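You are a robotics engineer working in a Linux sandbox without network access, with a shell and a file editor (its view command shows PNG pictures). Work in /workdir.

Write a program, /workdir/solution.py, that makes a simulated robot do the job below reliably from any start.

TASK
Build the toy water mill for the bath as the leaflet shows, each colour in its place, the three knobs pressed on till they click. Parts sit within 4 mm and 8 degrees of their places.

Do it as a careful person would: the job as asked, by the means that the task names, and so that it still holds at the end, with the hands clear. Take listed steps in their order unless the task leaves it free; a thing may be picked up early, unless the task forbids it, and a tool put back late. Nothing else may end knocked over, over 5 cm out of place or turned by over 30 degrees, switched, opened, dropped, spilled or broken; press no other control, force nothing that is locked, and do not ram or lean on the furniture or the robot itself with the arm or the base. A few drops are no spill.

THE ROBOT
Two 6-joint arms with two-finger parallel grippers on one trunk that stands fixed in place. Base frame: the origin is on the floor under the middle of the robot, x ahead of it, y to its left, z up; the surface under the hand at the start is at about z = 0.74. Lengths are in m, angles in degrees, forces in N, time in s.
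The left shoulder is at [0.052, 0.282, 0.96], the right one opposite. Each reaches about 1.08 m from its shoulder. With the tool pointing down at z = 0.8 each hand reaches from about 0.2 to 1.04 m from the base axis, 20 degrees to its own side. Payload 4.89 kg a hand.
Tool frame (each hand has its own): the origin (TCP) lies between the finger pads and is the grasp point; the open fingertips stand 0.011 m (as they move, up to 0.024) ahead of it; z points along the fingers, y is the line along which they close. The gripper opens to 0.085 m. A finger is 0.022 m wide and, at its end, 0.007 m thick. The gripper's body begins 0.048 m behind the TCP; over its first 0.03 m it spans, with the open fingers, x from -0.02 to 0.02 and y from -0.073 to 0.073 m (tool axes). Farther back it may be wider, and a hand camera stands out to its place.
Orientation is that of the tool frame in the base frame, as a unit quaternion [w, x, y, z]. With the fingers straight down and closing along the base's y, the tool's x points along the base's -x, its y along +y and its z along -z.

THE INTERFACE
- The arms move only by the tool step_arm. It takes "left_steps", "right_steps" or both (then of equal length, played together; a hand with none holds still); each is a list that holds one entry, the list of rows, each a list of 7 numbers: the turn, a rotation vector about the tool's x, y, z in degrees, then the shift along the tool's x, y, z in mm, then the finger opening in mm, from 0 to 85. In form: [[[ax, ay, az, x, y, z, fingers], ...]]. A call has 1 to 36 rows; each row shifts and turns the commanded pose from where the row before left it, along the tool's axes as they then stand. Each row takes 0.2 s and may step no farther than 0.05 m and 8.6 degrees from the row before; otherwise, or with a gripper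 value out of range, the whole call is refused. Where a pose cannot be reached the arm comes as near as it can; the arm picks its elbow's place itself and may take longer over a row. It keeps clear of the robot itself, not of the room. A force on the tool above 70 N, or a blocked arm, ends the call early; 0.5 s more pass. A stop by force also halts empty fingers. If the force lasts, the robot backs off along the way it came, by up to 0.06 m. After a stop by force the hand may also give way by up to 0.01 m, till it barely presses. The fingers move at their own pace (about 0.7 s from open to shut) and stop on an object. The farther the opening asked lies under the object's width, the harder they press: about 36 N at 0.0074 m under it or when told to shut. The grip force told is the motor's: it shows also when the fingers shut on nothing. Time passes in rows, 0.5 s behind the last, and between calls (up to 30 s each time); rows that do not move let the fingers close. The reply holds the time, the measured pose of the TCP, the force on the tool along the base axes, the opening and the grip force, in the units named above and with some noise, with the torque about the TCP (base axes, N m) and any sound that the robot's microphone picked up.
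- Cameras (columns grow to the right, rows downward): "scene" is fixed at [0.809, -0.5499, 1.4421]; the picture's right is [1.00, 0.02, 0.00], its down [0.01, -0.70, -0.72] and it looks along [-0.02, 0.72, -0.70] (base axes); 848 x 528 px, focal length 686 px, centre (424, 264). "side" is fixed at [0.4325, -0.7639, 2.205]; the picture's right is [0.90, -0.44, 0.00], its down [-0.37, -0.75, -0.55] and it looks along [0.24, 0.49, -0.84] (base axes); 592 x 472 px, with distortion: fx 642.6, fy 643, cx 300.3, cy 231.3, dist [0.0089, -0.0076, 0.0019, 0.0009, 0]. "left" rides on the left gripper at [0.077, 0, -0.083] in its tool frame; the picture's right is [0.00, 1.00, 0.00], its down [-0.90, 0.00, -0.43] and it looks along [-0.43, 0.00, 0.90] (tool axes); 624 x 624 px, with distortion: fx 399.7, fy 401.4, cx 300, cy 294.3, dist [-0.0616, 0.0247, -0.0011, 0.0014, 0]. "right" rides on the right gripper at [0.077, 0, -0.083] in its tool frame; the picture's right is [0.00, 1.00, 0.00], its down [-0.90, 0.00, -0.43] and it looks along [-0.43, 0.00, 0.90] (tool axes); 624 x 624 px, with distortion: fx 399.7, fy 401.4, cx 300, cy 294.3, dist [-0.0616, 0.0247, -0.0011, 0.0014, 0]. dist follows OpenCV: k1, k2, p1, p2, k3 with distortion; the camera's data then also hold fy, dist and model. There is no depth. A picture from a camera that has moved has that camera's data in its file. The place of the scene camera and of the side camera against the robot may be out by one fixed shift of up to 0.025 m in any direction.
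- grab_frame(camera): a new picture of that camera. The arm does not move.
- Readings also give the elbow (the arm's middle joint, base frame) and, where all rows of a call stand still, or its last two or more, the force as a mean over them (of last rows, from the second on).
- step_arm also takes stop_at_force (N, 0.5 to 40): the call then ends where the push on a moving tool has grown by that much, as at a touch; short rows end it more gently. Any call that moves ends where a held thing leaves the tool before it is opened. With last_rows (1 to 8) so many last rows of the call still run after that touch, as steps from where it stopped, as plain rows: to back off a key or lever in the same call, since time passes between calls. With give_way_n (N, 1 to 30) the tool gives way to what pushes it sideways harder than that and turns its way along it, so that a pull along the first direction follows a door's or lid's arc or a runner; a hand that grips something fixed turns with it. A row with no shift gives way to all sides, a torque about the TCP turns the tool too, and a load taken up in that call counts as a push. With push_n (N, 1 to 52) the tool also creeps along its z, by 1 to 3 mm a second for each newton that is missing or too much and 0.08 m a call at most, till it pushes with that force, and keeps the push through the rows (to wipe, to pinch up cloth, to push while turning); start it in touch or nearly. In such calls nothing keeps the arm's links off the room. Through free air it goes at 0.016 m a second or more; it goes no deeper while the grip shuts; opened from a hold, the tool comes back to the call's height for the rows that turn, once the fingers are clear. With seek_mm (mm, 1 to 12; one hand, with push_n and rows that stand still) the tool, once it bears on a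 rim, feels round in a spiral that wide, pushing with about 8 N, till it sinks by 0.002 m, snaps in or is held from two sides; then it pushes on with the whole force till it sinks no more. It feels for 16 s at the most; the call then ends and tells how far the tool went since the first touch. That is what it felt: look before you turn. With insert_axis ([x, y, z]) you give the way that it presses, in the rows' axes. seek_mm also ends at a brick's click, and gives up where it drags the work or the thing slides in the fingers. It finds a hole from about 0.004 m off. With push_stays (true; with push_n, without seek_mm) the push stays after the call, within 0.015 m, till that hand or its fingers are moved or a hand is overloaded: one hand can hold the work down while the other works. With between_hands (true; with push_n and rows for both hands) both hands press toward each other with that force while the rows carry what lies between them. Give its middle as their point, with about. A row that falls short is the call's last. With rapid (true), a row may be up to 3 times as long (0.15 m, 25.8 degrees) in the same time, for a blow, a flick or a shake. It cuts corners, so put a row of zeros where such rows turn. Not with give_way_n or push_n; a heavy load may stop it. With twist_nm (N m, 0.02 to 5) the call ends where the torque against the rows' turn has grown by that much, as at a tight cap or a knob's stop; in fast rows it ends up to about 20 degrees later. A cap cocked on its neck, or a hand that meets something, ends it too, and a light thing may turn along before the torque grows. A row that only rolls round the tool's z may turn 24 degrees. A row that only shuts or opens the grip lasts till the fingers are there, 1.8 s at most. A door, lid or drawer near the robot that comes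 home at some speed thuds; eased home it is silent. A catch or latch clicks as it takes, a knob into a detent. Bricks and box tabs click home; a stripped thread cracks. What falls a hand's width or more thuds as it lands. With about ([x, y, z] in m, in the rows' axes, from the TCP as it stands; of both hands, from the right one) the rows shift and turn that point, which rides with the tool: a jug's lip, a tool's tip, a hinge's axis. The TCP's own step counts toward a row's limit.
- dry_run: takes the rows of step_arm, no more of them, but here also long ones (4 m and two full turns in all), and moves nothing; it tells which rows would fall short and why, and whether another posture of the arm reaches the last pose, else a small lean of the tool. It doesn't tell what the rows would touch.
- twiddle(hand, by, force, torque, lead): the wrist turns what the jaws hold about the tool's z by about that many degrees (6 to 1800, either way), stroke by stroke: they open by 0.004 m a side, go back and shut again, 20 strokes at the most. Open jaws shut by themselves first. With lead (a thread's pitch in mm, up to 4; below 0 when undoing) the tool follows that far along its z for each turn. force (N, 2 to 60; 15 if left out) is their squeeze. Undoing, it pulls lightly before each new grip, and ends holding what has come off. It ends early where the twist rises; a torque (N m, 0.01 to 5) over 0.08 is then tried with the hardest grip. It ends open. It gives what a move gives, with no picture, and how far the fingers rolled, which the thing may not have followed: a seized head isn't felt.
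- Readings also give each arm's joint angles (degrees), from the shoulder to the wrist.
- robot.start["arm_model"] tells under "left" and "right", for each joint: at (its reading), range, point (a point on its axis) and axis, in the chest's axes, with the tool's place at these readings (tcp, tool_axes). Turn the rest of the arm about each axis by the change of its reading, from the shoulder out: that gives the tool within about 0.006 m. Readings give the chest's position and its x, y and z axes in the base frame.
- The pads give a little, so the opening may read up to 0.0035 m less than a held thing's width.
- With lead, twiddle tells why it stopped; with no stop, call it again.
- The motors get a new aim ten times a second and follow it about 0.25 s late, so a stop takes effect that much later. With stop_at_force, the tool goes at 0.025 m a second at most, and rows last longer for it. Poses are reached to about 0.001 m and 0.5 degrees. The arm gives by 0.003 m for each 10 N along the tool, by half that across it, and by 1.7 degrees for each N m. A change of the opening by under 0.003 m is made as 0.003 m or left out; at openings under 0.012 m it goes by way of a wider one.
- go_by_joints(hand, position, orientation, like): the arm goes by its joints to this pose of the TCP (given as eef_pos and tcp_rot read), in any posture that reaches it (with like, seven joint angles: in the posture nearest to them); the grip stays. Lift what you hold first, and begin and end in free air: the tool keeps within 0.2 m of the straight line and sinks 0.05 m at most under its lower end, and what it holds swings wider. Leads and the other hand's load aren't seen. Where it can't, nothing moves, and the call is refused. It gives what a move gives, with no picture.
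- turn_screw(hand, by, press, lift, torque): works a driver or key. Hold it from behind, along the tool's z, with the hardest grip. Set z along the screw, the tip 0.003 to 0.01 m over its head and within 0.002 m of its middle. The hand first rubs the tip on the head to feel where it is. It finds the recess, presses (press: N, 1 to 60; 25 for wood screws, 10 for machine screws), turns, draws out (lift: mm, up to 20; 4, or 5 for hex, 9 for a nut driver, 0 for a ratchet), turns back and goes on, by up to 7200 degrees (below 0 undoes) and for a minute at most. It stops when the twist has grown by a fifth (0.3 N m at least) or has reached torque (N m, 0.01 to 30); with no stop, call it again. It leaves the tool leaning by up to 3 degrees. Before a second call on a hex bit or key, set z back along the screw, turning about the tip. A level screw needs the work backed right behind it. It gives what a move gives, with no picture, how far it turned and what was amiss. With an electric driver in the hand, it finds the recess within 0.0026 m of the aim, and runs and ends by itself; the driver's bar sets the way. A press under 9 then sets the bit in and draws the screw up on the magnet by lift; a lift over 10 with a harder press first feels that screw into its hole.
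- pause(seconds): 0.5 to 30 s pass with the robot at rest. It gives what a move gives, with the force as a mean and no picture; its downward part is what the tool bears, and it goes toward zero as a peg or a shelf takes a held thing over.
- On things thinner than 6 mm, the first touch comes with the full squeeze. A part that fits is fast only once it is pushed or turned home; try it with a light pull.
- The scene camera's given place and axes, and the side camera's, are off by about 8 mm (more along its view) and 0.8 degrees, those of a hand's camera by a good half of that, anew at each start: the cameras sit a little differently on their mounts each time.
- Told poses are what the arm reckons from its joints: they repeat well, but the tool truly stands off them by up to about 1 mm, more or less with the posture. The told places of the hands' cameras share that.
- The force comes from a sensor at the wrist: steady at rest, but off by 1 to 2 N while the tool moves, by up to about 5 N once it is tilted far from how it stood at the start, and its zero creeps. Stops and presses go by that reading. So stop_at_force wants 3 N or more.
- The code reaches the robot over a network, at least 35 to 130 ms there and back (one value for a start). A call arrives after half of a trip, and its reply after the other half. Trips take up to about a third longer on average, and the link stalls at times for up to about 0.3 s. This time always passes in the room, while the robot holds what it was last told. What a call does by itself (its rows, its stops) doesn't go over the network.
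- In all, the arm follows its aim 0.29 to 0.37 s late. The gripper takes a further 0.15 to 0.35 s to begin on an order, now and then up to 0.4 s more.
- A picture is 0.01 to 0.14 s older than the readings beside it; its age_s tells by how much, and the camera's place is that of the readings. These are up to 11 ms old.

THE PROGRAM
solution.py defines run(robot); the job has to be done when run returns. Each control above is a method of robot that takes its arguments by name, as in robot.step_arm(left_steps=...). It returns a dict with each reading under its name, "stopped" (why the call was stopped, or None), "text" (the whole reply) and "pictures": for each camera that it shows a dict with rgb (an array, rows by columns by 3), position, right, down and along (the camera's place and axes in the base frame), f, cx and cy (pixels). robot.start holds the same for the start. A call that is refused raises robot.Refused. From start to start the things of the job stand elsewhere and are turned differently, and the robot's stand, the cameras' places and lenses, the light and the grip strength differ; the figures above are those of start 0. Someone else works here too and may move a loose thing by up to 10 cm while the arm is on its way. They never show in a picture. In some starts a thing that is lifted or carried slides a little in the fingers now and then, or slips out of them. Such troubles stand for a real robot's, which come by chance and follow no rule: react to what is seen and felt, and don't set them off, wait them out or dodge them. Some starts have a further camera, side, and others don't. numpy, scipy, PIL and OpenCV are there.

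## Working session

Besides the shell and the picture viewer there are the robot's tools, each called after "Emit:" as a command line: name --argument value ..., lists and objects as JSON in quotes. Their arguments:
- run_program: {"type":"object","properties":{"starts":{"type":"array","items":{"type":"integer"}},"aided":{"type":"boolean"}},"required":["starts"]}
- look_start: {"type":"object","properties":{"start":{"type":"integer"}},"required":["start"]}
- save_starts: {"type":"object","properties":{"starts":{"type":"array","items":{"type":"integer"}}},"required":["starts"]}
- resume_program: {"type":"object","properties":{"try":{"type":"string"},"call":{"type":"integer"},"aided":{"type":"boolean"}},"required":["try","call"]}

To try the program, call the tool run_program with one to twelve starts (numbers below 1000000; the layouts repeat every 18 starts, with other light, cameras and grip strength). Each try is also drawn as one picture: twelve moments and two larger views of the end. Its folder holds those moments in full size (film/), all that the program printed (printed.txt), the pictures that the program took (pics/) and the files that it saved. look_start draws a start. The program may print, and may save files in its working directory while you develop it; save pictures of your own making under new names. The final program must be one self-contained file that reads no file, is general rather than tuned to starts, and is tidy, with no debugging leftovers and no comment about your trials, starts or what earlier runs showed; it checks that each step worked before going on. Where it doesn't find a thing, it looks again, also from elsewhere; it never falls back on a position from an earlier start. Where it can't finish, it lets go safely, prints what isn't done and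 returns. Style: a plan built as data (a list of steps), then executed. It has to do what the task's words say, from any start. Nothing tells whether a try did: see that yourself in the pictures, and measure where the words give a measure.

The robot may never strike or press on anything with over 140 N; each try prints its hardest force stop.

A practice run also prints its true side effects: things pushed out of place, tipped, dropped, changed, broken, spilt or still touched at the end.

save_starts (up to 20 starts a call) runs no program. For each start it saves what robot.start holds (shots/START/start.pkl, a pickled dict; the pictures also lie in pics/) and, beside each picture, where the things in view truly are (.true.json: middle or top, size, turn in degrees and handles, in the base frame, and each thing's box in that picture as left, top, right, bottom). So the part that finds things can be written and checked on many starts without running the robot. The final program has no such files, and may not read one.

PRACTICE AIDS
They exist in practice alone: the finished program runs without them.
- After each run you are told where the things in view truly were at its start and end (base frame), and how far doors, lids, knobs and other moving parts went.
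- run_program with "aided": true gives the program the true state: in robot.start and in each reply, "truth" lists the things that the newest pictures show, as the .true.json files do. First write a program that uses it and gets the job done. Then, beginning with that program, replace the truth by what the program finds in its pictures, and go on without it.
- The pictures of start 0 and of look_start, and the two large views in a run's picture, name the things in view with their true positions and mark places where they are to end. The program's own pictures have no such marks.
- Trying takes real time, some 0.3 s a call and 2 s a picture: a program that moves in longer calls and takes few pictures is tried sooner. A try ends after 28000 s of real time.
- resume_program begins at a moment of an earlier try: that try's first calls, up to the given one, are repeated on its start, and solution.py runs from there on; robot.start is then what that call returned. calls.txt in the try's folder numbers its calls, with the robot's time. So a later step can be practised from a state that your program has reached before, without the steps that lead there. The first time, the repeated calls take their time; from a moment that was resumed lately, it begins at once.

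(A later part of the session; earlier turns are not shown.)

```bash
cd /workdir; cat src/20_hand.py src/30_vision.py
```

```text
# ---------------------------------------------------------------------------------------------
# The hand, in its tool frame.
# ---------------------------------------------------------------------------------------------

DOWN = turn(Y, 180)
NOMINAL_MOUNT = shift(76.9, 0, -83) @ turn(Y, -25.51) @ turn(Z, 90)
PAD_LENGTH, PAD_HALF_WIDTH, PAD_THICKNESS = 37.5, 11.0, 7.5
PALM, BODY = ((-11, -18, -70), (11, 18, -47)), ((-24, -40, -100), (24, 40, -58))
REAR = [((-62, -45, -175), (42, 45, -78)), ((20, -22, -120), (100, 22, -64)), ((-55, -55, -300), (55, 55, -175))]
# Edges that the hand's camera sees against the table: two ends, and the direction that leads outward.
# A finger's edges are measured from the middle of its pad's tip.
FINGER_EDGES = [((-11, 0, -35), (-11, 0, -7), -Y), ((-7, 0.13, 0), (5, 0.13, 0), -Y),
                ((9.12, 1, -1.2), (9.12, 5, -1.2), X), ((7, 13.3, -12), (7, 13.3, -30), Y)]
PALM_EDGES = [((8.93, 9, -48), (8.93, 14.5, -48), X), ((8.05, 6.5, -48), (5.35, 1.5, -48), X - Y / 2)]


def tip_reach(opening):
    """How far the fingertips stand ahead of the TCP: they swing on links as they close."""
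    return np.sqrt(57.5 ** 2 - (opening / 2 - 5.7) ** 2) - 33.0


def finger_boxes(opening):
    """One finger (the one at +y) as boxes: pad, its holder, and the links."""
    inner, tip = opening / 2, tip_reach(opening)
    return [((-PAD_HALF_WIDTH, inner, tip - PAD_LENGTH), (PAD_HALF_WIDTH, inner + PAD_THICKNESS, tip)),
            ((-8, inner + 7, tip - 40), (8, inner + 14, tip - 8)),
            ((-20, inner + 1, tip - 58), (20, inner + 15, tip - 37)),
            ((-14, inner + 7, tip - 58), (14, inner + 32, tip - 40)),
            ((-20, 6 + inner * 0.3, -85), (20, 54 + inner * 0.45, tip - 56))]


def mirrored(low, high):
    return (low[0], -high[1], low[2]), (high[0], -low[1], high[2])


@lru_cache(maxsize=None)
def hand_meshes(opening):
    """What of the hand can hide things from its camera."""
    pad, *links = finger_boxes(opening)
    finger = [pad] + [(np.subtract(low, 1), np.add(high, 1)) for low, high in links]
    return [Mesh([box(*corners) for corners in finger]), Mesh([box(*mirrored(*corners)) for corners in finger]),
            Mesh([box(*PALM), box(*BODY)])]


@lru_cache(maxsize=None)
def hand_points(opening):
    """Points on the hand that can meet something from above, densest at the fingertips."""
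    pad, holder, *links = finger_boxes(opening)
    fingers = [(pad, 4), (holder, 7)] + [(link, 10) for link in links]
    boxes = fingers + [(mirrored(*corners), spacing) for corners, spacing in fingers]
    boxes += [(PALM, 7), (BODY, 12)] + [(corners, 18) for corners in REAR]
    points = []
    for (low, high), spacing in boxes:
        axes = [np.linspace(a, b, int(np.ceil((b - a) / spacing)) + 1) for a, b in zip(low, high)]
        grid = np.stack(np.meshgrid(*axes), -1).reshape(-1, 3)
        points.append(grid[np.isclose(grid[:, 2], high[2]) | np.isclose(grid[:, 0], low[0])
                           | np.isclose(grid[:, 0], high[0])])
    return np.vstack(points)


def hand_edges(opening):
    """Points on the edges of the hand that its camera sees, and the directions that lead outward."""
    tip = np.array([0, opening / 2, tip_reach(opening)])
    lines = [(np.linspace(a, b, 12) + tip, out) for a, b, out in FINGER_EDGES]
    lines += [(np.linspace(a, b, 12), out) for a, b, out in PALM_EDGES if opening > 35]
    points, out = np.vstack([line for line, _ in lines]), np.repeat([out for _, out in lines], 12, axis=0)
    along = np.repeat([line[-1] - line[0] for line, _ in lines], 12, axis=0)
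    across = unit(np.cross(along, points - NOMINAL_MOUNT[:3, 3]))
    across *= np.sign(np.sum(across * out, 1))[:, None]
    return np.vstack([points, points * [1, -1, 1]]), np.vstack([across, across * [1, -1, 1]])


# ---------------------------------------------------------------------------------------------
# Pictures: colours, outlines and the fit of a pose to them.
# ---------------------------------------------------------------------------------------------

TABLE_TINT = np.array([0.75, 0.70, 0.61], np.float32)
# Per colour: its hue and the saturation at which it begins to count, in light and in deep shade; its hues' range.
HUES = {"red": ((4, 0.36), (-2, 0.86), 11), "orange": ((27, 0.55), (3, 0.9), 9), "yellow": ((52, 0.4), (20, 0.95), 10),
        "green": ((108, 0.26), (118, 0.4), 36), "teal": ((181, 0.26), (156, 0.4), 18),
        "blue": ((214, 0.26), (230, 0.4), 20), "purple": ((268, 0.22), (294, 0.22), 28),
        "pink": ((333, 0.22), (353, 0.4), 16)}


def ramp(values, low, high):
    return np.clip((values - low) / (high - low), 0, 1)


def sample(image, pixels):
    pixels = np.float32(pixels)
    return cv2.remap(image, pixels[..., 0], pixels[..., 1], cv2.INTER_LINEAR, borderMode=cv2.BORDER_REPLICATE)


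class View:
    """A hand camera's picture, with the tool's pose and the finger opening at that time."""

    def __init__(self, picture, tool, arm, opening):
        self.rgb, self.tool, self.arm, self.opening = picture["rgb"], tool, arm, opening
        self.focus = np.array([picture["f"], picture.get("fy", picture["f"])])
        self.centre = np.array([picture["cx"], picture["cy"]])
        self.distortion = np.array(picture.get("dist", np.zeros(5)))
        self.lens = np.array([[self.focus[0], 0, self.centre[0]], [0, self.focus[1], self.centre[1]], [0, 0, 1]])
        self.carried, self.maps = None, {}

    @property
    def camera(self):
        return self.tool @ self.arm.mount

    def rays(self):
        """The directions of a coarse grid of pixels, row by row."""
        rows, columns = np.mgrid[1.5:self.rgb.shape[0]:4, 1.5:self.rgb.shape[1]:4]
        flat = cv2.undistortPoints(np.c_[columns.ravel(), rows.ravel()][:, None], self.lens, self.distortion)
        return unit(np.c_[flat[:, 0], np.ones(len(flat))]) @ self.camera[:3, :3].T

    def cover(self, bodies):
        """The pixels that the (mesh, pose) pairs fill, with a small margin."""
        rays, (height, width) = self.rays(), self.rgb.shape[:2]
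        met = np.zeros(len(rays), np.uint8)
        for mesh, pose in bodies:
            met |= np.isfinite(mesh.cast(pose, self.camera[:3, 3], rays)[0])
        coarse = met.reshape(-1, (width + 2) // 4)
        return cv2.dilate(cv2.resize(coarse, (width, height), interpolation=cv2.INTER_NEAREST), np.ones((7, 7))) > 0

    @property
    def hand(self):
        return [(mesh, self.tool) for mesh in hand_meshes(round(self.opening))]

    def around(self, part, parts):
        """The other parts in this picture, with the one that the hand carried."""
        return [other for other in [*parts, self.carried] if other not in (part, None)]

    def project(self, points):
        """Pixels of points; those far outside the lens's field land far outside the picture."""
        local = apply(inverse(self.camera), points)
        flat = local[..., :2] / np.maximum(local[..., 2:], 1e-3)
        flat = np.clip(flat, -1.5, 1.5)
        x, y = flat[..., 0], flat[..., 1]
        k1, k2, p1, p2, k3 = self.distortion
        r2 = x * x + y * y
        scale = 1 + r2 * (k1 + r2 * (k2 + r2 * k3))
        bent = np.stack([x * scale + 2 * p1 * x * y + p2 * (r2 + 2 * x * x),
                         y * scale + 2 * p2 * x * y + p1 * (r2 + 2 * y * y)], -1)
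        return bent * self.focus + self.centre

    def shows(self, pixels, margin=0):
        return np.all((pixels > margin) & (pixels < np.array(self.rgb.shape[1::-1]) - 1 - margin), -1)

    @cached_property
    def image(self):
        return cv2.GaussianBlur(np.float32(self.rgb) * self.arm.gain / 255, (0, 0), 0.6)

    @cached_property
    def hsv(self):
        return cv2.split(cv2.cvtColor(cv2.GaussianBlur(self.image, (0, 0), 0.6), cv2.COLOR_RGB2HSV))

    @cached_property
    def tint(self):
        """Each pixel's saturation against that of the table around it, which shade raises and glare lowers."""
        hue, saturation, value = self.hsv
        tint = saturation / (0.138 + np.exp(-4 * value))
        coarse, usual = tint[::4, ::4], 0.7
        beige = (np.abs(hue[::4, ::4] - 42) < 22) & (coarse < 1.5) & (value[::4, ::4] > 0.25)
        for _ in range(2):
            table = np.float32(beige & (coarse > 0.65 * usual))
            total, weight = (cv2.GaussianBlur(layer, (0, 0), 10) for layer in (coarse * table, table))
            usual = (total + 0.02) / (weight + 0.02)
        return tint / cv2.resize(usual, tint.shape[::-1])

    def colour(self, name):
        """How surely each pixel has the colour, from 0 to 1."""
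        if name not in self.maps:
            hue, saturation, value = self.hsv
            if name == "white":
                share = ramp(self.tint, 0.8, 0.55) * ramp(value, 0.2, 0.35)
            elif name == "dark":
                share = ramp(value, 0.52, 0.42)
            else:
                (light, shade, width), dimness = HUES[name], np.exp(-4 * value)
                middle, least = (a + (b - a) * dimness for a, b in zip(light, shade))
                share = ramp(np.abs(wrapped(hue - middle)), width + 3, width - 3)
                share = share * ramp(saturation, least - 0.06, least + 0.06) * ramp(saturation * value, 0.03, 0.07)
            self.maps[name] = np.float32(share)
        return self.maps[name]

    def find_edges(self, pixels, normals, colour, backdrops, reach):
        """How far along each outward normal the colour ends or its backdrop's begins, in pixels, and how clearly."""
        steps = np.arange(-reach - 4.5, reach + 4.6, 0.5)
        lines = pixels[:, None] + steps[:, None] * normals[:, None]
        sideways = normals[:, None, ::-1] * [1, -1]
        shades = sum(sample(self.image, lines + k * sideways) for k in (-1, 0, 1)) / 3
        too_dark = 0.7 * ramp(shades.max(-1), 0.2, 0.12)
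        shares = np.array([np.maximum(sample(self.colour(colour), lines), too_dark), np.ones_like(too_dark)])
        for backdrop in set(backdrops) - {None}:
            shares[1, backdrops == backdrop] -= sample(self.colour(backdrop), lines[backdrops == backdrop])
        shares = ndimage.uniform_filter1d(shares, 5, axis=2)
        leaving = (np.roll(shares, 6, 2) - np.roll(shares, -6, 2)).max(0)
        change = np.roll(shades, -1, 1) - np.roll(shades, 1, 1)
        slope = norm(change - 0.4 * change.mean(-1, keepdims=True))
        peak = (slope >= np.roll(slope, 1, 1)) & (slope > np.roll(slope, -1, 1)) & (np.abs(steps) <= reach)
        clearness = peak * ramp(slope, 0.004, 0.05) * ramp(leaving, 0.15, 0.7)
        rank = clearness * slope ** 0.5 * (1 - 0.5 * (steps / reach) ** 2)
        rows, best = np.arange(len(pixels)), np.clip(rank.argmax(1), 1, len(steps) - 2)
        before, here, after = (slope[rows, best + k] for k in (-1, 0, 1))
        fine = (after - before) / np.maximum(2 * (2 * here - before - after), 1e-9)
        return steps[best] + 0.5 * np.clip(fine, -1, 1), clearness[rows, best]


def outline(part, pose, view, others):
    """Points of the part's visible outline, the directions that lead out of it, and the colours behind them."""
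    mesh, eye = part.mesh, view.camera[:3, 3]
    points, along, first, second = mesh.edges
    to_eye = apply(inverse(pose), eye) - points
    facing_first, facing_second = (np.sum(normal * to_eye, 1) > 0 for normal in (first, second))
    keep = np.flatnonzero((facing_first != facing_second) & (norm(np.cross(along, unit(to_eye))) > 0.3))
    pixels = view.project(apply(pose, points[keep]))
    keep = keep[view.shows(pixels, 8)]
    out = unit(np.cross(along[keep], to_eye[keep]))
    out *= np.sign(np.sum(out * (first[keep] + second[keep]), 1))[:, None]
    out *= norm(to_eye[keep])[:, None] / view.focus[0]
    probes = apply(pose, points[keep] + np.multiply.outer([-2.2, 0.4, 3.0], out))
    rays, depth = unit(probes - eye).reshape(-1, 3), norm(to_eye[keep])
    own, face = (result.reshape(3, -1) for result in mesh.cast(pose, eye, rays))
    front = np.where(facing_first[keep, None], first[keep], second[keep])
    clean = np.isfinite(own[0]) & np.isinf(own[1:]).all(0) & mesh.coloured[face[0]]
    clean &= np.sum(mesh.normals[face[0]] * front, 1) > 0.35
    others, rays = view.around(part, others), rays[np.tile(clean, 3)]
    bodies = view.hand + [(other.mesh, other.pose) for other in others]
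    met = np.array([body.cast(place, eye, rays)[0] for body, place in bodies]).reshape(len(bodies), 3, -1)
    behind = np.array([None] * len(view.hand) + [other.colour for other in others])[met.argmin(0)]
    free = (met.min((0, 1)) > depth[clean]) & (behind != part.colour).all(0)
    points, out = apply(pose, points[keep[clean][free]]), out[clean][free] @ pose[:3, :3].T
    _, spread = np.unique(np.round(view.project(points) / 3), axis=0, return_index=True)
    return points[spread], out[spread], behind[-1, free][spread]


def measure_edges(view, colour, reach, points, out, backdrops=()):
    """For points on edges: pixels moved outward per mm of shift, the gap to the picture's edge, its clearness."""
    if not len(points):
        return np.zeros((0, 3)), np.zeros(0), np.zeros(0)
    pixels = view.project(points)
    rate = np.stack([view.project(points + 0.05 * axis) - pixels for axis in (X, Y, Z)], -1) / 0.05
    normals = unit(np.einsum("nij,nj->ni", rate, out))
    return np.einsum("ni,nij->nj", normals, rate), *view.find_edges(pixels, normals, colour, backdrops, reach)


def robust_step(rows, so_far, freedom, reach):
    """Solves rows of (six slopes, gap, weight), discounting strays and allowing for blur that swells outlines.

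    Gives the step, the gaps that are left, and the step's uncertainty.
    """
    slopes, gaps, trust = np.c_[rows[:, :6], np.ones(len(rows))], rows[:, 6], rows[:, 7]
    trust = trust / max(2, trust.sum() / 30)
    prior, change = np.diag(np.r_[freedom, 0.5] ** -2.0), np.zeros(7)
    for scale in np.geomspace(reach, max(0.6, reach / 6), 8):
        weights = 4 * trust / (1 + ((gaps - slopes @ change) / scale) ** 2) ** 2
        information = slopes.T * weights @ slopes + prior
        change = np.linalg.solve(information, slopes.T * weights @ gaps - prior @ np.r_[so_far, 0])
    return change[:6], gaps - slopes @ change, np.sqrt(np.diag(np.linalg.inv(information)))[:6]


@dataclass
class Fit:
    """A fitted pose, how many outline points should show, how many do, and the pose's uncertainty."""
    pose: np.ndarray
    expected: int
    count: int
    spread: np.ndarray

    @property
    def support(self):
        return self.count / max(self.expected, 1)


def fit_part(part, pose, views, others, freedom, reaches=(10, 5, 2.5), axes=np.eye(3)):
    """Moves a pose till the part's outline lies on the pictures' edges.

    freedom holds the expected errors of the given pose: three shifts and three turns about the part's middle.
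    """
    start, pivot, step = pose, apply(pose, part.mesh.middle), np.zeros(6)
    for reach in reaches:
        rows = []
        for view in views:
            points, out, backdrops = outline(part, pose, view, others)
            pull, gaps, clearness = measure_edges(view, part.colour, reach, points, out, backdrops)
            twist = np.radians(np.cross(points - apply(pose, part.mesh.middle), pull))
            rows.append(np.c_[pull @ axes, twist @ axes, gaps, clearness])
        rows = np.vstack(rows)
        change, residues, spread = robust_step(rows, step, freedom, reach)
        step = step + change
        pose = moved(start, np.r_[axes @ step[:3], axes @ step[3:]], pivot)
    count = int(np.sum((rows[:, 7] > 0.2) & (np.abs(residues) < 1.5)))
    return Fit(pose, len(rows), count, spread)


def coverage(part, pose, views, others):
    """The share of the part's unhidden surface that has its colour in the pictures; 0 if none is in view."""
    points, coloured = part.mesh.surface(max(3, round(part.mesh.radius / 9)))
    points, shares = apply(pose, points[coloured]), []
    for view in views:
        eye, pixels = view.camera[:3, 3], view.project(points)
        inside = view.shows(pixels, 2)
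        rays, depth = unit(points[inside] - eye), norm(points[inside] - eye)
        bodies = view.hand + [(other.mesh, other.pose) for other in view.around(part, others)]
        free = part.mesh.cast(pose, eye, rays)[0] > depth - 0.5
        for mesh, place in bodies:
            free[free] = mesh.cast(place, eye, rays[free])[0] > depth[free] + 0.5
        if free.any():
            shares.append(sample(view.colour(part.colour), pixels[inside][free][None])[0])
    return np.concatenate(shares).mean() if shares else 0.0


def confirmed(part, fit, views, others):
    """Whether the pictures bear a fit out, by its outline and by its colour."""
    return fit.support > 0.4 and fit.count >= 15 and fit.support * coverage(part, fit.pose, views, others) > 0.3
```

```bash
cd /workdir; cat src/40_search.py src/50_arm.py
```

```text
# ---------------------------------------------------------------------------------------------
# Calibrating a hand's camera, and finding the parts.
# ---------------------------------------------------------------------------------------------

AREA_CORNER, AREA_CELLS, CELL = np.array([560.0, -560.0]), (200, 445), 3.0
# How far off a first guess at a pose may be: three shifts and three turns.
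ON_TABLE, ANYHOW = (8, 8, 0.4, 0.1, 0.1, 8), (6, 6, 6, 10, 10, 10)


def balance_colours(arm, views):
    """Sets the camera's gains so that the table has its usual tint."""
    spots = np.mgrid[640:960:4, -250:550:4, TABLE:TABLE + 1].reshape(3, -1).T
    shades = []
    for view in views:
        pixels = view.project(spots)
        columns, rows = np.int32(pixels[view.shows(pixels)]).T
        shades.append(view.rgb[rows, columns][~view.cover(view.hand)[rows, columns]] / 255)
    shades = np.vstack(shades)
    usual = np.median(shades, 0)
    alike = norm(unit(shades) - unit(usual)) < 0.06
    arm.gain = np.float32(TABLE_TINT / np.median(shades[alike], 0))


def calibrate_mount(arm, views):
    """Finds how the camera sits on the hand from the hand's own edges; gives the share of them that fit."""
    for reach in (45, 30, 16, 8, 4, 2.5):
        rows = []
        for view in views:
            points, out = hand_edges(view.opening)
            axes = view.tool[:3, :3]
            points = apply(view.tool, points)
            pull, gaps, clearness = measure_edges(view, "dark", reach, points, out @ axes.T)
            twist = np.radians(np.cross(points - view.camera[:3, 3], pull)) @ axes
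            rows.append(np.c_[-pull @ axes, -twist, gaps, clearness][view.shows(view.project(points), 4)])
        rows, so_far = np.vstack(rows), step_between(NOMINAL_MOUNT, arm.mount)
        change, residues, _ = robust_step(rows, so_far, (5, 5, 8, 1, 1, 1), reach)
        arm.mount = moved(arm.mount, change)
    return np.mean((rows[:, 7] > 0.2) & (np.abs(residues) < 1))


def occupancy(part, views, others, heights):
    """For each height above each cell of the table, how surely the pictures show the part's colour there."""
    total = np.zeros((len(heights), *AREA_CELLS, 2), np.float32)
    for view in views:
        same = [(other.mesh, other.pose) for other in view.around(part, others) if other.colour == part.colour]
        rest = [(other.mesh, other.pose) for other in view.around(part, others) if other.colour != part.colour]
        share = np.where(view.cover(same), 0.5, np.maximum(view.colour(part.colour), 0.45 * view.cover(rest)))
        seen = ~view.cover(view.hand)
        image = cv2.undistort(np.float32(np.dstack([share * seen, seen])), view.lens, view.distortion)
        lens = view.lens @ inverse(view.camera)[:3]
        for layer, z in zip(total, heights):
            grid = lens @ [[0, CELL, AREA_CORNER[0]], [CELL, 0, AREA_CORNER[1]], [0, 0, TABLE + z], [0, 0, 1]]
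            layer += cv2.warpPerspective(image, grid, AREA_CELLS[::-1], flags=cv2.INTER_LINEAR | cv2.WARP_INVERSE_MAP)
    return (total[..., 0] + 0.01) / (total[..., 1] + 0.025)


@lru_cache(maxsize=None)
def probes(mesh):
    """Points on a body's coloured surface, and points of a shell around it."""
    points, coloured = mesh.surface(max(3, round(mesh.radius / 9)))
    random = np.random.default_rng(0)
    cloud = random.uniform(mesh.low - 8, mesh.high + 8, (6000, 3))
    outside = (cloud @ mesh.hull.equations[:, :3].T + mesh.hull.equations[:, 3]).max(1)
    return random.permutation(points[coloured])[:220], cloud[(outside > 3.5) & (outside < 7)][:220]


def table_guesses(volume, inside, shell, poses):
    """Slides each pose over the table to where its inside points are occupied and its shell isn't."""
    margin = int(np.abs(apply_each(poses, shell)).max() / CELL) + 3
    cells = np.argwhere(cv2.dilate(volume.max(0), np.ones((7, 7))) > 0.7)
    volume = np.pad(volume, [(0, 0), (margin, margin), (margin, margin)], constant_values=0.3)
    strides = np.array(volume.strides) // volume.itemsize

    def mean(at, points):
        offsets = np.int64(np.round(points[points[:, 2] > -1][:, [2, 0, 1]] / CELL)) @ strides
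        return volume.ravel()[((at + margin) @ strides[1:])[:, None] + offsets].mean(1)

    found = []
    for pose in poses:
        likely = cells[mean(cells, apply(pose, inside[:10])) > 0.55]
        scores = mean(likely, apply(pose, inside)) - mean(likely, apply(pose, shell))
        for k in np.argsort(-scores)[:max(12, 150 // len(poses))]:
            found.append((scores[k], shift(*(AREA_CORNER + CELL * likely[k]), TABLE) @ pose))
    return [pose for score, pose in sorted(found, key=lambda entry: -entry[0]) if score > 0.12]


def lying_guesses(part, views, others, rest):
    """The poses, lying in this way, at which the part best explains the pictures' colours."""
    inside, shell = probes(part.mesh)
    volume = occupancy(part, views, others, np.arange(0, apply(rest, shell)[:, 2].max() + CELL, CELL))
    still = part.shape.turned and abs(rest[2, 2]) > 0.99
    spins = turns(Z, 1 if still else int(np.clip(1.3 * part.mesh.radius, 24, 120)))
    best = []
    for pose in table_guesses(volume, inside, shell, spins @ rest):
        if all(mismatch(part.shape, pose, other) > 4 + 0.2 * part.mesh.radius for other in best):
            best.append(pose)
        if len(best) == 4:
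            break
    return best


def free_guesses(part, views, others):
    """Poses on or against other parts that explain the pictures' colours, bred from random ones."""
    mesh, random = part.mesh, np.random.default_rng(0)
    volume = occupancy(part, views, others, np.arange(0, 240, CELL)).transpose(1, 2, 0)
    corner, (inside, shell) = np.r_[AREA_CORNER, TABLE], probes(mesh)

    def mean(middles, spins, points):
        places = (middles[:, None] + (points - mesh.middle) @ spins.transpose(0, 2, 1) - corner) / CELL
        return ndimage.map_coordinates(volume, np.moveaxis(places, -1, 0), order=0, cval=0.3).mean(1)

    dense = ndimage.uniform_filter(volume, 3) + ndimage.uniform_filter(volume, int(min(mesh.radius, 35) / 2))
    peaks = np.argwhere((dense == ndimage.maximum_filter(dense, 11)) & (dense > 1.1))
    peaks, found = corner + CELL * peaks[np.argsort(-dense[tuple(peaks.T)])], []
    props = [(other.kind, apply(other.pose, other.mesh.surface(8)[0])) for other in others]
    props = np.vstack([points[points[:, 2] < TABLE + 15] if kind == "leaflet" else points for kind, points in props])
    for peak in peaks[KDTree(props).query(peaks)[0] < mesh.radius + 10][:6].repeat(2, axis=0):
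        middles, spins = np.tile(peak, (30, 1)), Rotation.random(30, random).as_matrix()
        for spread in np.geomspace(1, 0.04, 9):
            change = Rotation.from_rotvec(random.normal(0, spread, (600, 3))).as_matrix()
            middles = middles.repeat(20, axis=0) + random.normal(0, spread * mesh.radius / 2, (600, 3))
            spins = change @ spins.repeat(20, axis=0)
            scores = mean(middles, spins, inside) - mean(middles, spins, shell)
            best = np.argsort(-scores)[:30]
            middles, spins = middles[best], spins[best]
        pose = shift(*(middles[0] - spins[0] @ mesh.middle))
        pose[:3, :3] = spins[0]
        found.append((scores.max(), pose))
    best = [pose for score, pose in sorted(found, key=lambda entry: -entry[0])[:4] if score > 0.1]
    return best + [part.levelled(pose, [rest])[0] for pose in best[:3] for rest in part.shape.rests]


def find(part, views, others, fallen=False, hints=()):
    """Looks for the part upright on the table or, if it may have fallen, anywhere. Gives its fit, or None."""
    def refined(pose, freedom):
        fit = fit_part(part, pose, views, others, freedom, (12, 6, 2.5))
        merit = fit.support * np.sqrt(fit.count) * coverage(part, fit.pose, views, others)
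        return merit * (1 if freedom is ON_TABLE else 0.9), fit

    def best(fits):
        return max(fits, key=lambda entry: entry[0])[1]

    rests = part.shape.rests if fallen else part.shape.rests[:1]
    fits = [refined(pose, ON_TABLE) for rest in rests for pose in lying_guesses(part, views, others, rest)]
    if fits:
        fits.append(refined(turned_round(part, best(fits).pose), ON_TABLE))
    if fallen:
        guesses = [*hints, *free_guesses(part, views, others)] + ([best(fits).pose] if fits else [])
        fits += [refined(fit_part(part, pose, views, others, ANYHOW, (20,)).pose, ANYHOW) for pose in guesses]
    return best(fits) if fits and confirmed(part, best(fits), views, others) else None


def find_leaflet(leaflet, views):
    """The leaflet's pose, from the white edge along its foot; None if it isn't seen."""
    along = np.random.default_rng(0).uniform(-0.5, 0.5, 120) * LEAFLET_WIDTH
    inside = np.c_[along, np.full(120, 4), np.zeros(120)]
    ends = np.c_[np.sign(along) * (LEAFLET_WIDTH / 2 + 8) + along / 10, inside[:, 1:]]
    shell = np.vstack([inside - 8 * Y, ends[:30]])
    poses = np.array([turn(Z, yaw) for yaw in range(-140, -40)])
    return next(iter(table_guesses(occupancy(leaflet, views, [], [0]), inside, shell, poses)), None)


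def turned_round(part, pose):
    return moved(pose, np.r_[0, 0, 0, 180 * Z], apply(pose, part.mesh.middle))


def buoy_peg_relief(views, pose):
    """How much the pictures change across the base's buoy peg, were the base at this pose."""
    points, changes = apply(pose, Mesh([peg(*BUOY_PEG)]).surface(1.5)[0]), []
    for view in views:
        pixels = view.project(points)
        if view.shows(pixels, 3).all() and sample(view.colour("blue"), pixels[None]).mean() > 0.9:
            slopes = np.hypot(*np.gradient(np.log(view.hsv[2] + 0.05)))
            changes.append(sample(slopes, pixels[None]).mean())
    return np.median(changes) if changes else 0.0


def hole_contrast(knob, poses, views):
    """How well the pictures bear out a dark hole in the knob's foot, for each of these poses."""
    hole, rim = (apply_each(poses, level(circle(radius, 12), 0)) for radius in (4.3, 8.6))
    total = np.zeros(len(poses))
    for view in views:
        facing = np.sum(unit(poses[:, :3, 3] - view.camera[:3, 3]) * poses[:, :3, 2], 1)
        dark, light = (sample(view.hsv[2], view.project(ring)) for ring in (hole, rim))
        contrast = np.percentile(1 - dark / (light + 0.01), 25, axis=1)
        seen = sample(view.colour(knob.colour), view.project(rim)).mean(1)
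        total += ramp(facing, 0.15, 0.4) * ramp(seen, 0.75, 0.95) * (contrast - 0.04)
    return total


def turned_by_hole(knob, pose, views):
    """A knob's outline is much the same from all sides: turns its pose by the hole, or upright if none shows."""
    middles = apply(pose, knob.mesh.middle) + list(itertools.product((-1.5, 0, 1.5), repeat=3))
    tilts = np.array([spin @ turn(Y, tilt) for tilt in range(60, 181, 15) for spin in turns(Z, 48)])
    poses = np.vstack([shift(*middle) @ tilts @ shift(*-knob.mesh.middle) for middle in middles])
    contrast = hole_contrast(knob, poses, views)
    return poses[contrast.argmax()] if contrast.max() > 0.04 else shift(*middles.mean(0) - knob.mesh.middle)


def mismatch(shape, pose, other):
    """How far two poses of a shape lie apart, at its worst corner and but for its symmetry."""
    corners = shape.mesh.corners
    return norm(apply_each(pose @ shape.twins, corners) - apply(other, corners)).max(1).min()


# ---------------------------------------------------------------------------------------------
# An arm: its reach and its moves.
# ---------------------------------------------------------------------------------------------

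class Chain:
    """An arm's kinematics, for many postures at once."""
    JOINTS = [0, 1, 3, 4, 5, 6]
    ELBOW, PITCH, ROLL = 2, 4, 5

    def __init__(self, start, side):
        model = start["arm_model"][side]
        chest = np.eye(4)
        chest[:3, :3], chest[:3, 3] = np.transpose(start["chest axes"]), 1000 * np.array(start["chest position"])
        self.angles, self.ranges, points, axes = (np.array(model[key], float)[self.JOINTS]
                                                  for key in ("at", "range", "point", "axis"))
        self.points, self.axes = apply(chest, 1000 * points), unit(axes @ chest[:3, :3].T)
        self.tcp = apply(chest, 1000 * np.array(model["tcp"]))
        self.tool_axes = chest[:3, :3] @ np.transpose(model["tool_axes"])

    def forward(self, angles):
        """The TCP, the tool's axes, and each joint's point and axis."""
        spin, offset = np.tile(np.eye(3), (len(angles), 1, 1)), np.zeros((len(angles), 3))
        points, axes = [], []
        for point, axis, change in zip(self.points, self.axes, np.radians(angles - self.angles).T):
            points.append(spin @ point + offset)
            axes.append(spin @ axis)
            cross = np.cross(np.eye(3), axis)
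            sine, cosine = np.sin(change)[:, None, None], np.cos(change)[:, None, None]
            spin = spin @ (np.eye(3) + sine * cross + (1 - cosine) * (cross @ cross))
            offset = points[-1] - spin @ point
        return spin @ self.tcp + offset, spin @ self.tool_axes, np.stack(points, 1), np.stack(axes, 1)

    def solve(self, poses):
        """The joint angles for tool poses, and which poses are in easy reach."""
        lever = 300.0
        angles, active = np.tile(self.angles, (len(poses), 1)), np.arange(len(poses))
        for _ in range(22):
            tcp, tool_axes, points, axes = self.forward(angles[active])
            twist = Rotation.from_matrix(poses[active, :3, :3] @ tool_axes.transpose(0, 2, 1)).as_rotvec()
            error = np.c_[poses[active, :3, 3] - tcp, lever * twist]
            rates = np.concatenate([np.cross(axes, tcp[:, None] - points), lever * axes], -1)
            change = np.linalg.solve(rates @ rates.transpose(0, 2, 1) + 50 * np.eye(6), rates @ error[..., None])
            angles[active] += np.clip(np.degrees(change[..., 0]), -25, 25)
            angles[:, self.ELBOW] = np.maximum(angles[:, self.ELBOW], 8)
            active = active[norm(error) > 0.5]
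            if not len(active):
                break
        easy = np.all((angles > self.ranges[:, 0] + 12) & (angles < self.ranges[:, 1] - 8), 1)
        easy &= np.abs(angles[:, self.PITCH] - 90) < 62
        easy[active] = False
        return angles, easy

    def wrist(self, angles):
        """Points along the middle of the forearm and the wrist."""
        elbow, forearm_end, wrist = self.forward(angles)[2].transpose(1, 0, 2)[2:5]
        return np.stack([(elbow + forearm_end) / 2, forearm_end, wrist], 1)


def path(start, waypoints, stride, arc=8):
    """Poses at most a stride and an arc apart along straight legs; the wrist never winds round its far side."""
    poses = []
    for end in waypoints:
        first, last = (step_between(DOWN, pose) for pose in (start, end))
        count = int(np.ceil(max(norm(last[:3] - first[:3]) / stride, norm(last[3:] - first[3:]) / arc) - 1e-3))
        poses += [moved(DOWN, first + (last - first) * k / count) for k in range(1, count + 1)]
        start = end
    return np.array(poses or [start])


class Arm:
    """One arm with its hand and camera. The aim is the pose last commanded."""

    def __init__(self, robot, side):
        self.robot, self.side, self.chain = robot, side, Chain(robot.start, side)
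        self.mount, self.gain = NOMINAL_MOUNT, np.ones(3, np.float32)
        self.clicks = 0
        self.read(robot.start)
        self.aim, self.opening = self.pose, 85.0

    def read(self, reply):
        w, *vector = reply[f"{self.side}_tcp_rot"]
        self.pose = shift(*1000 * np.array(reply[f"{self.side}_eef_pos"]))
        self.pose[:3, :3] = Rotation.from_quat([*vector, w]).as_matrix()
        self.width = 1000 * reply[f"{self.side}_grip_width"]
        self.force = np.array(reply.get(f"{self.side}_mean force") or reply[f"{self.side}_wrist_force"])
        self.stopped = reply["stopped"]
        self.listen(reply)

    def listen(self, reply):
        self.clicks += "snap" in reply["text"] or "click" in reply["text"]

    def move(self, waypoints, stride=35.0, opening=None, **options):
        """Goes through the waypoints and tells whether it came to their end."""
        self.opening = self.opening if opening is None else float(np.clip(opening, 0, 85))
        poses = path(self.aim, waypoints, stride)
        for first in range(0, len(poses), 33):
            leg = [self.aim, *poses[first:first + 33]]
            rows = [self.row(inverse(before) @ after) for before, after in zip(leg, leg[1:])]
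            rows += [self.row(np.eye(4))] * 2 * (first + 33 >= len(poses))
            self.read(self.robot.step_arm(**{f"{self.side}_steps": [rows]}, **options))
            self.aim = leg[-1]
            miss = step_between(self.aim, self.pose)
            if self.stopped or norm(miss[:3]) > 42 or norm(miss[3:]) > 5:
                self.aim = nearest_on(leg, self.pose)
                return False
        return True

    def row(self, step):
        step = step_between(np.eye(4), step)
        return [*step[3:].tolist(), *step[:3].tolist(), self.opening]

    def reaches(self, pose):
        return self.chain.solve(pose[None])[1][0]

    def grip(self, opening):
        self.opening = float(np.clip(opening, 0, 85))
        self.read(self.robot.step_arm(**{f"{self.side}_steps": [[self.row(np.eye(4))]]}))

    def trust_readings(self):
        """In free air the tool stands about where it was sent, so a lasting difference is the aim's fault."""
        miss = step_between(self.aim, self.pose)
        self.aim = moved(self.aim, miss * ramp(np.abs(miss), -1.5, 2))

    def look(self):
        reply = self.robot.grab_frame(camera=self.side)
        self.listen(reply)
        picture = reply["pictures"][self.side]
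        axes = np.transpose([picture["right"], picture["down"], picture["along"]])
        tool = self.pose.copy()
        tool[:3, :3] = Rotation.from_matrix(axes @ NOMINAL_MOUNT[:3, :3].T).as_matrix()
        return View(picture, tool, self, self.width)


def nearest_on(poses, pose):
    """The pose on a path that lies nearest to the given one."""
    fine = np.array([poses[0], *path(poses[0], poses, 0.25, 0.25)])
    turns_off = norm((fine[:, :3, :3] - pose[:3, :3]).reshape(-1, 9))
    return fine[np.argmin(norm(fine[:, :3, 3] - pose[:3, 3]) + 30 * turns_off)]
```

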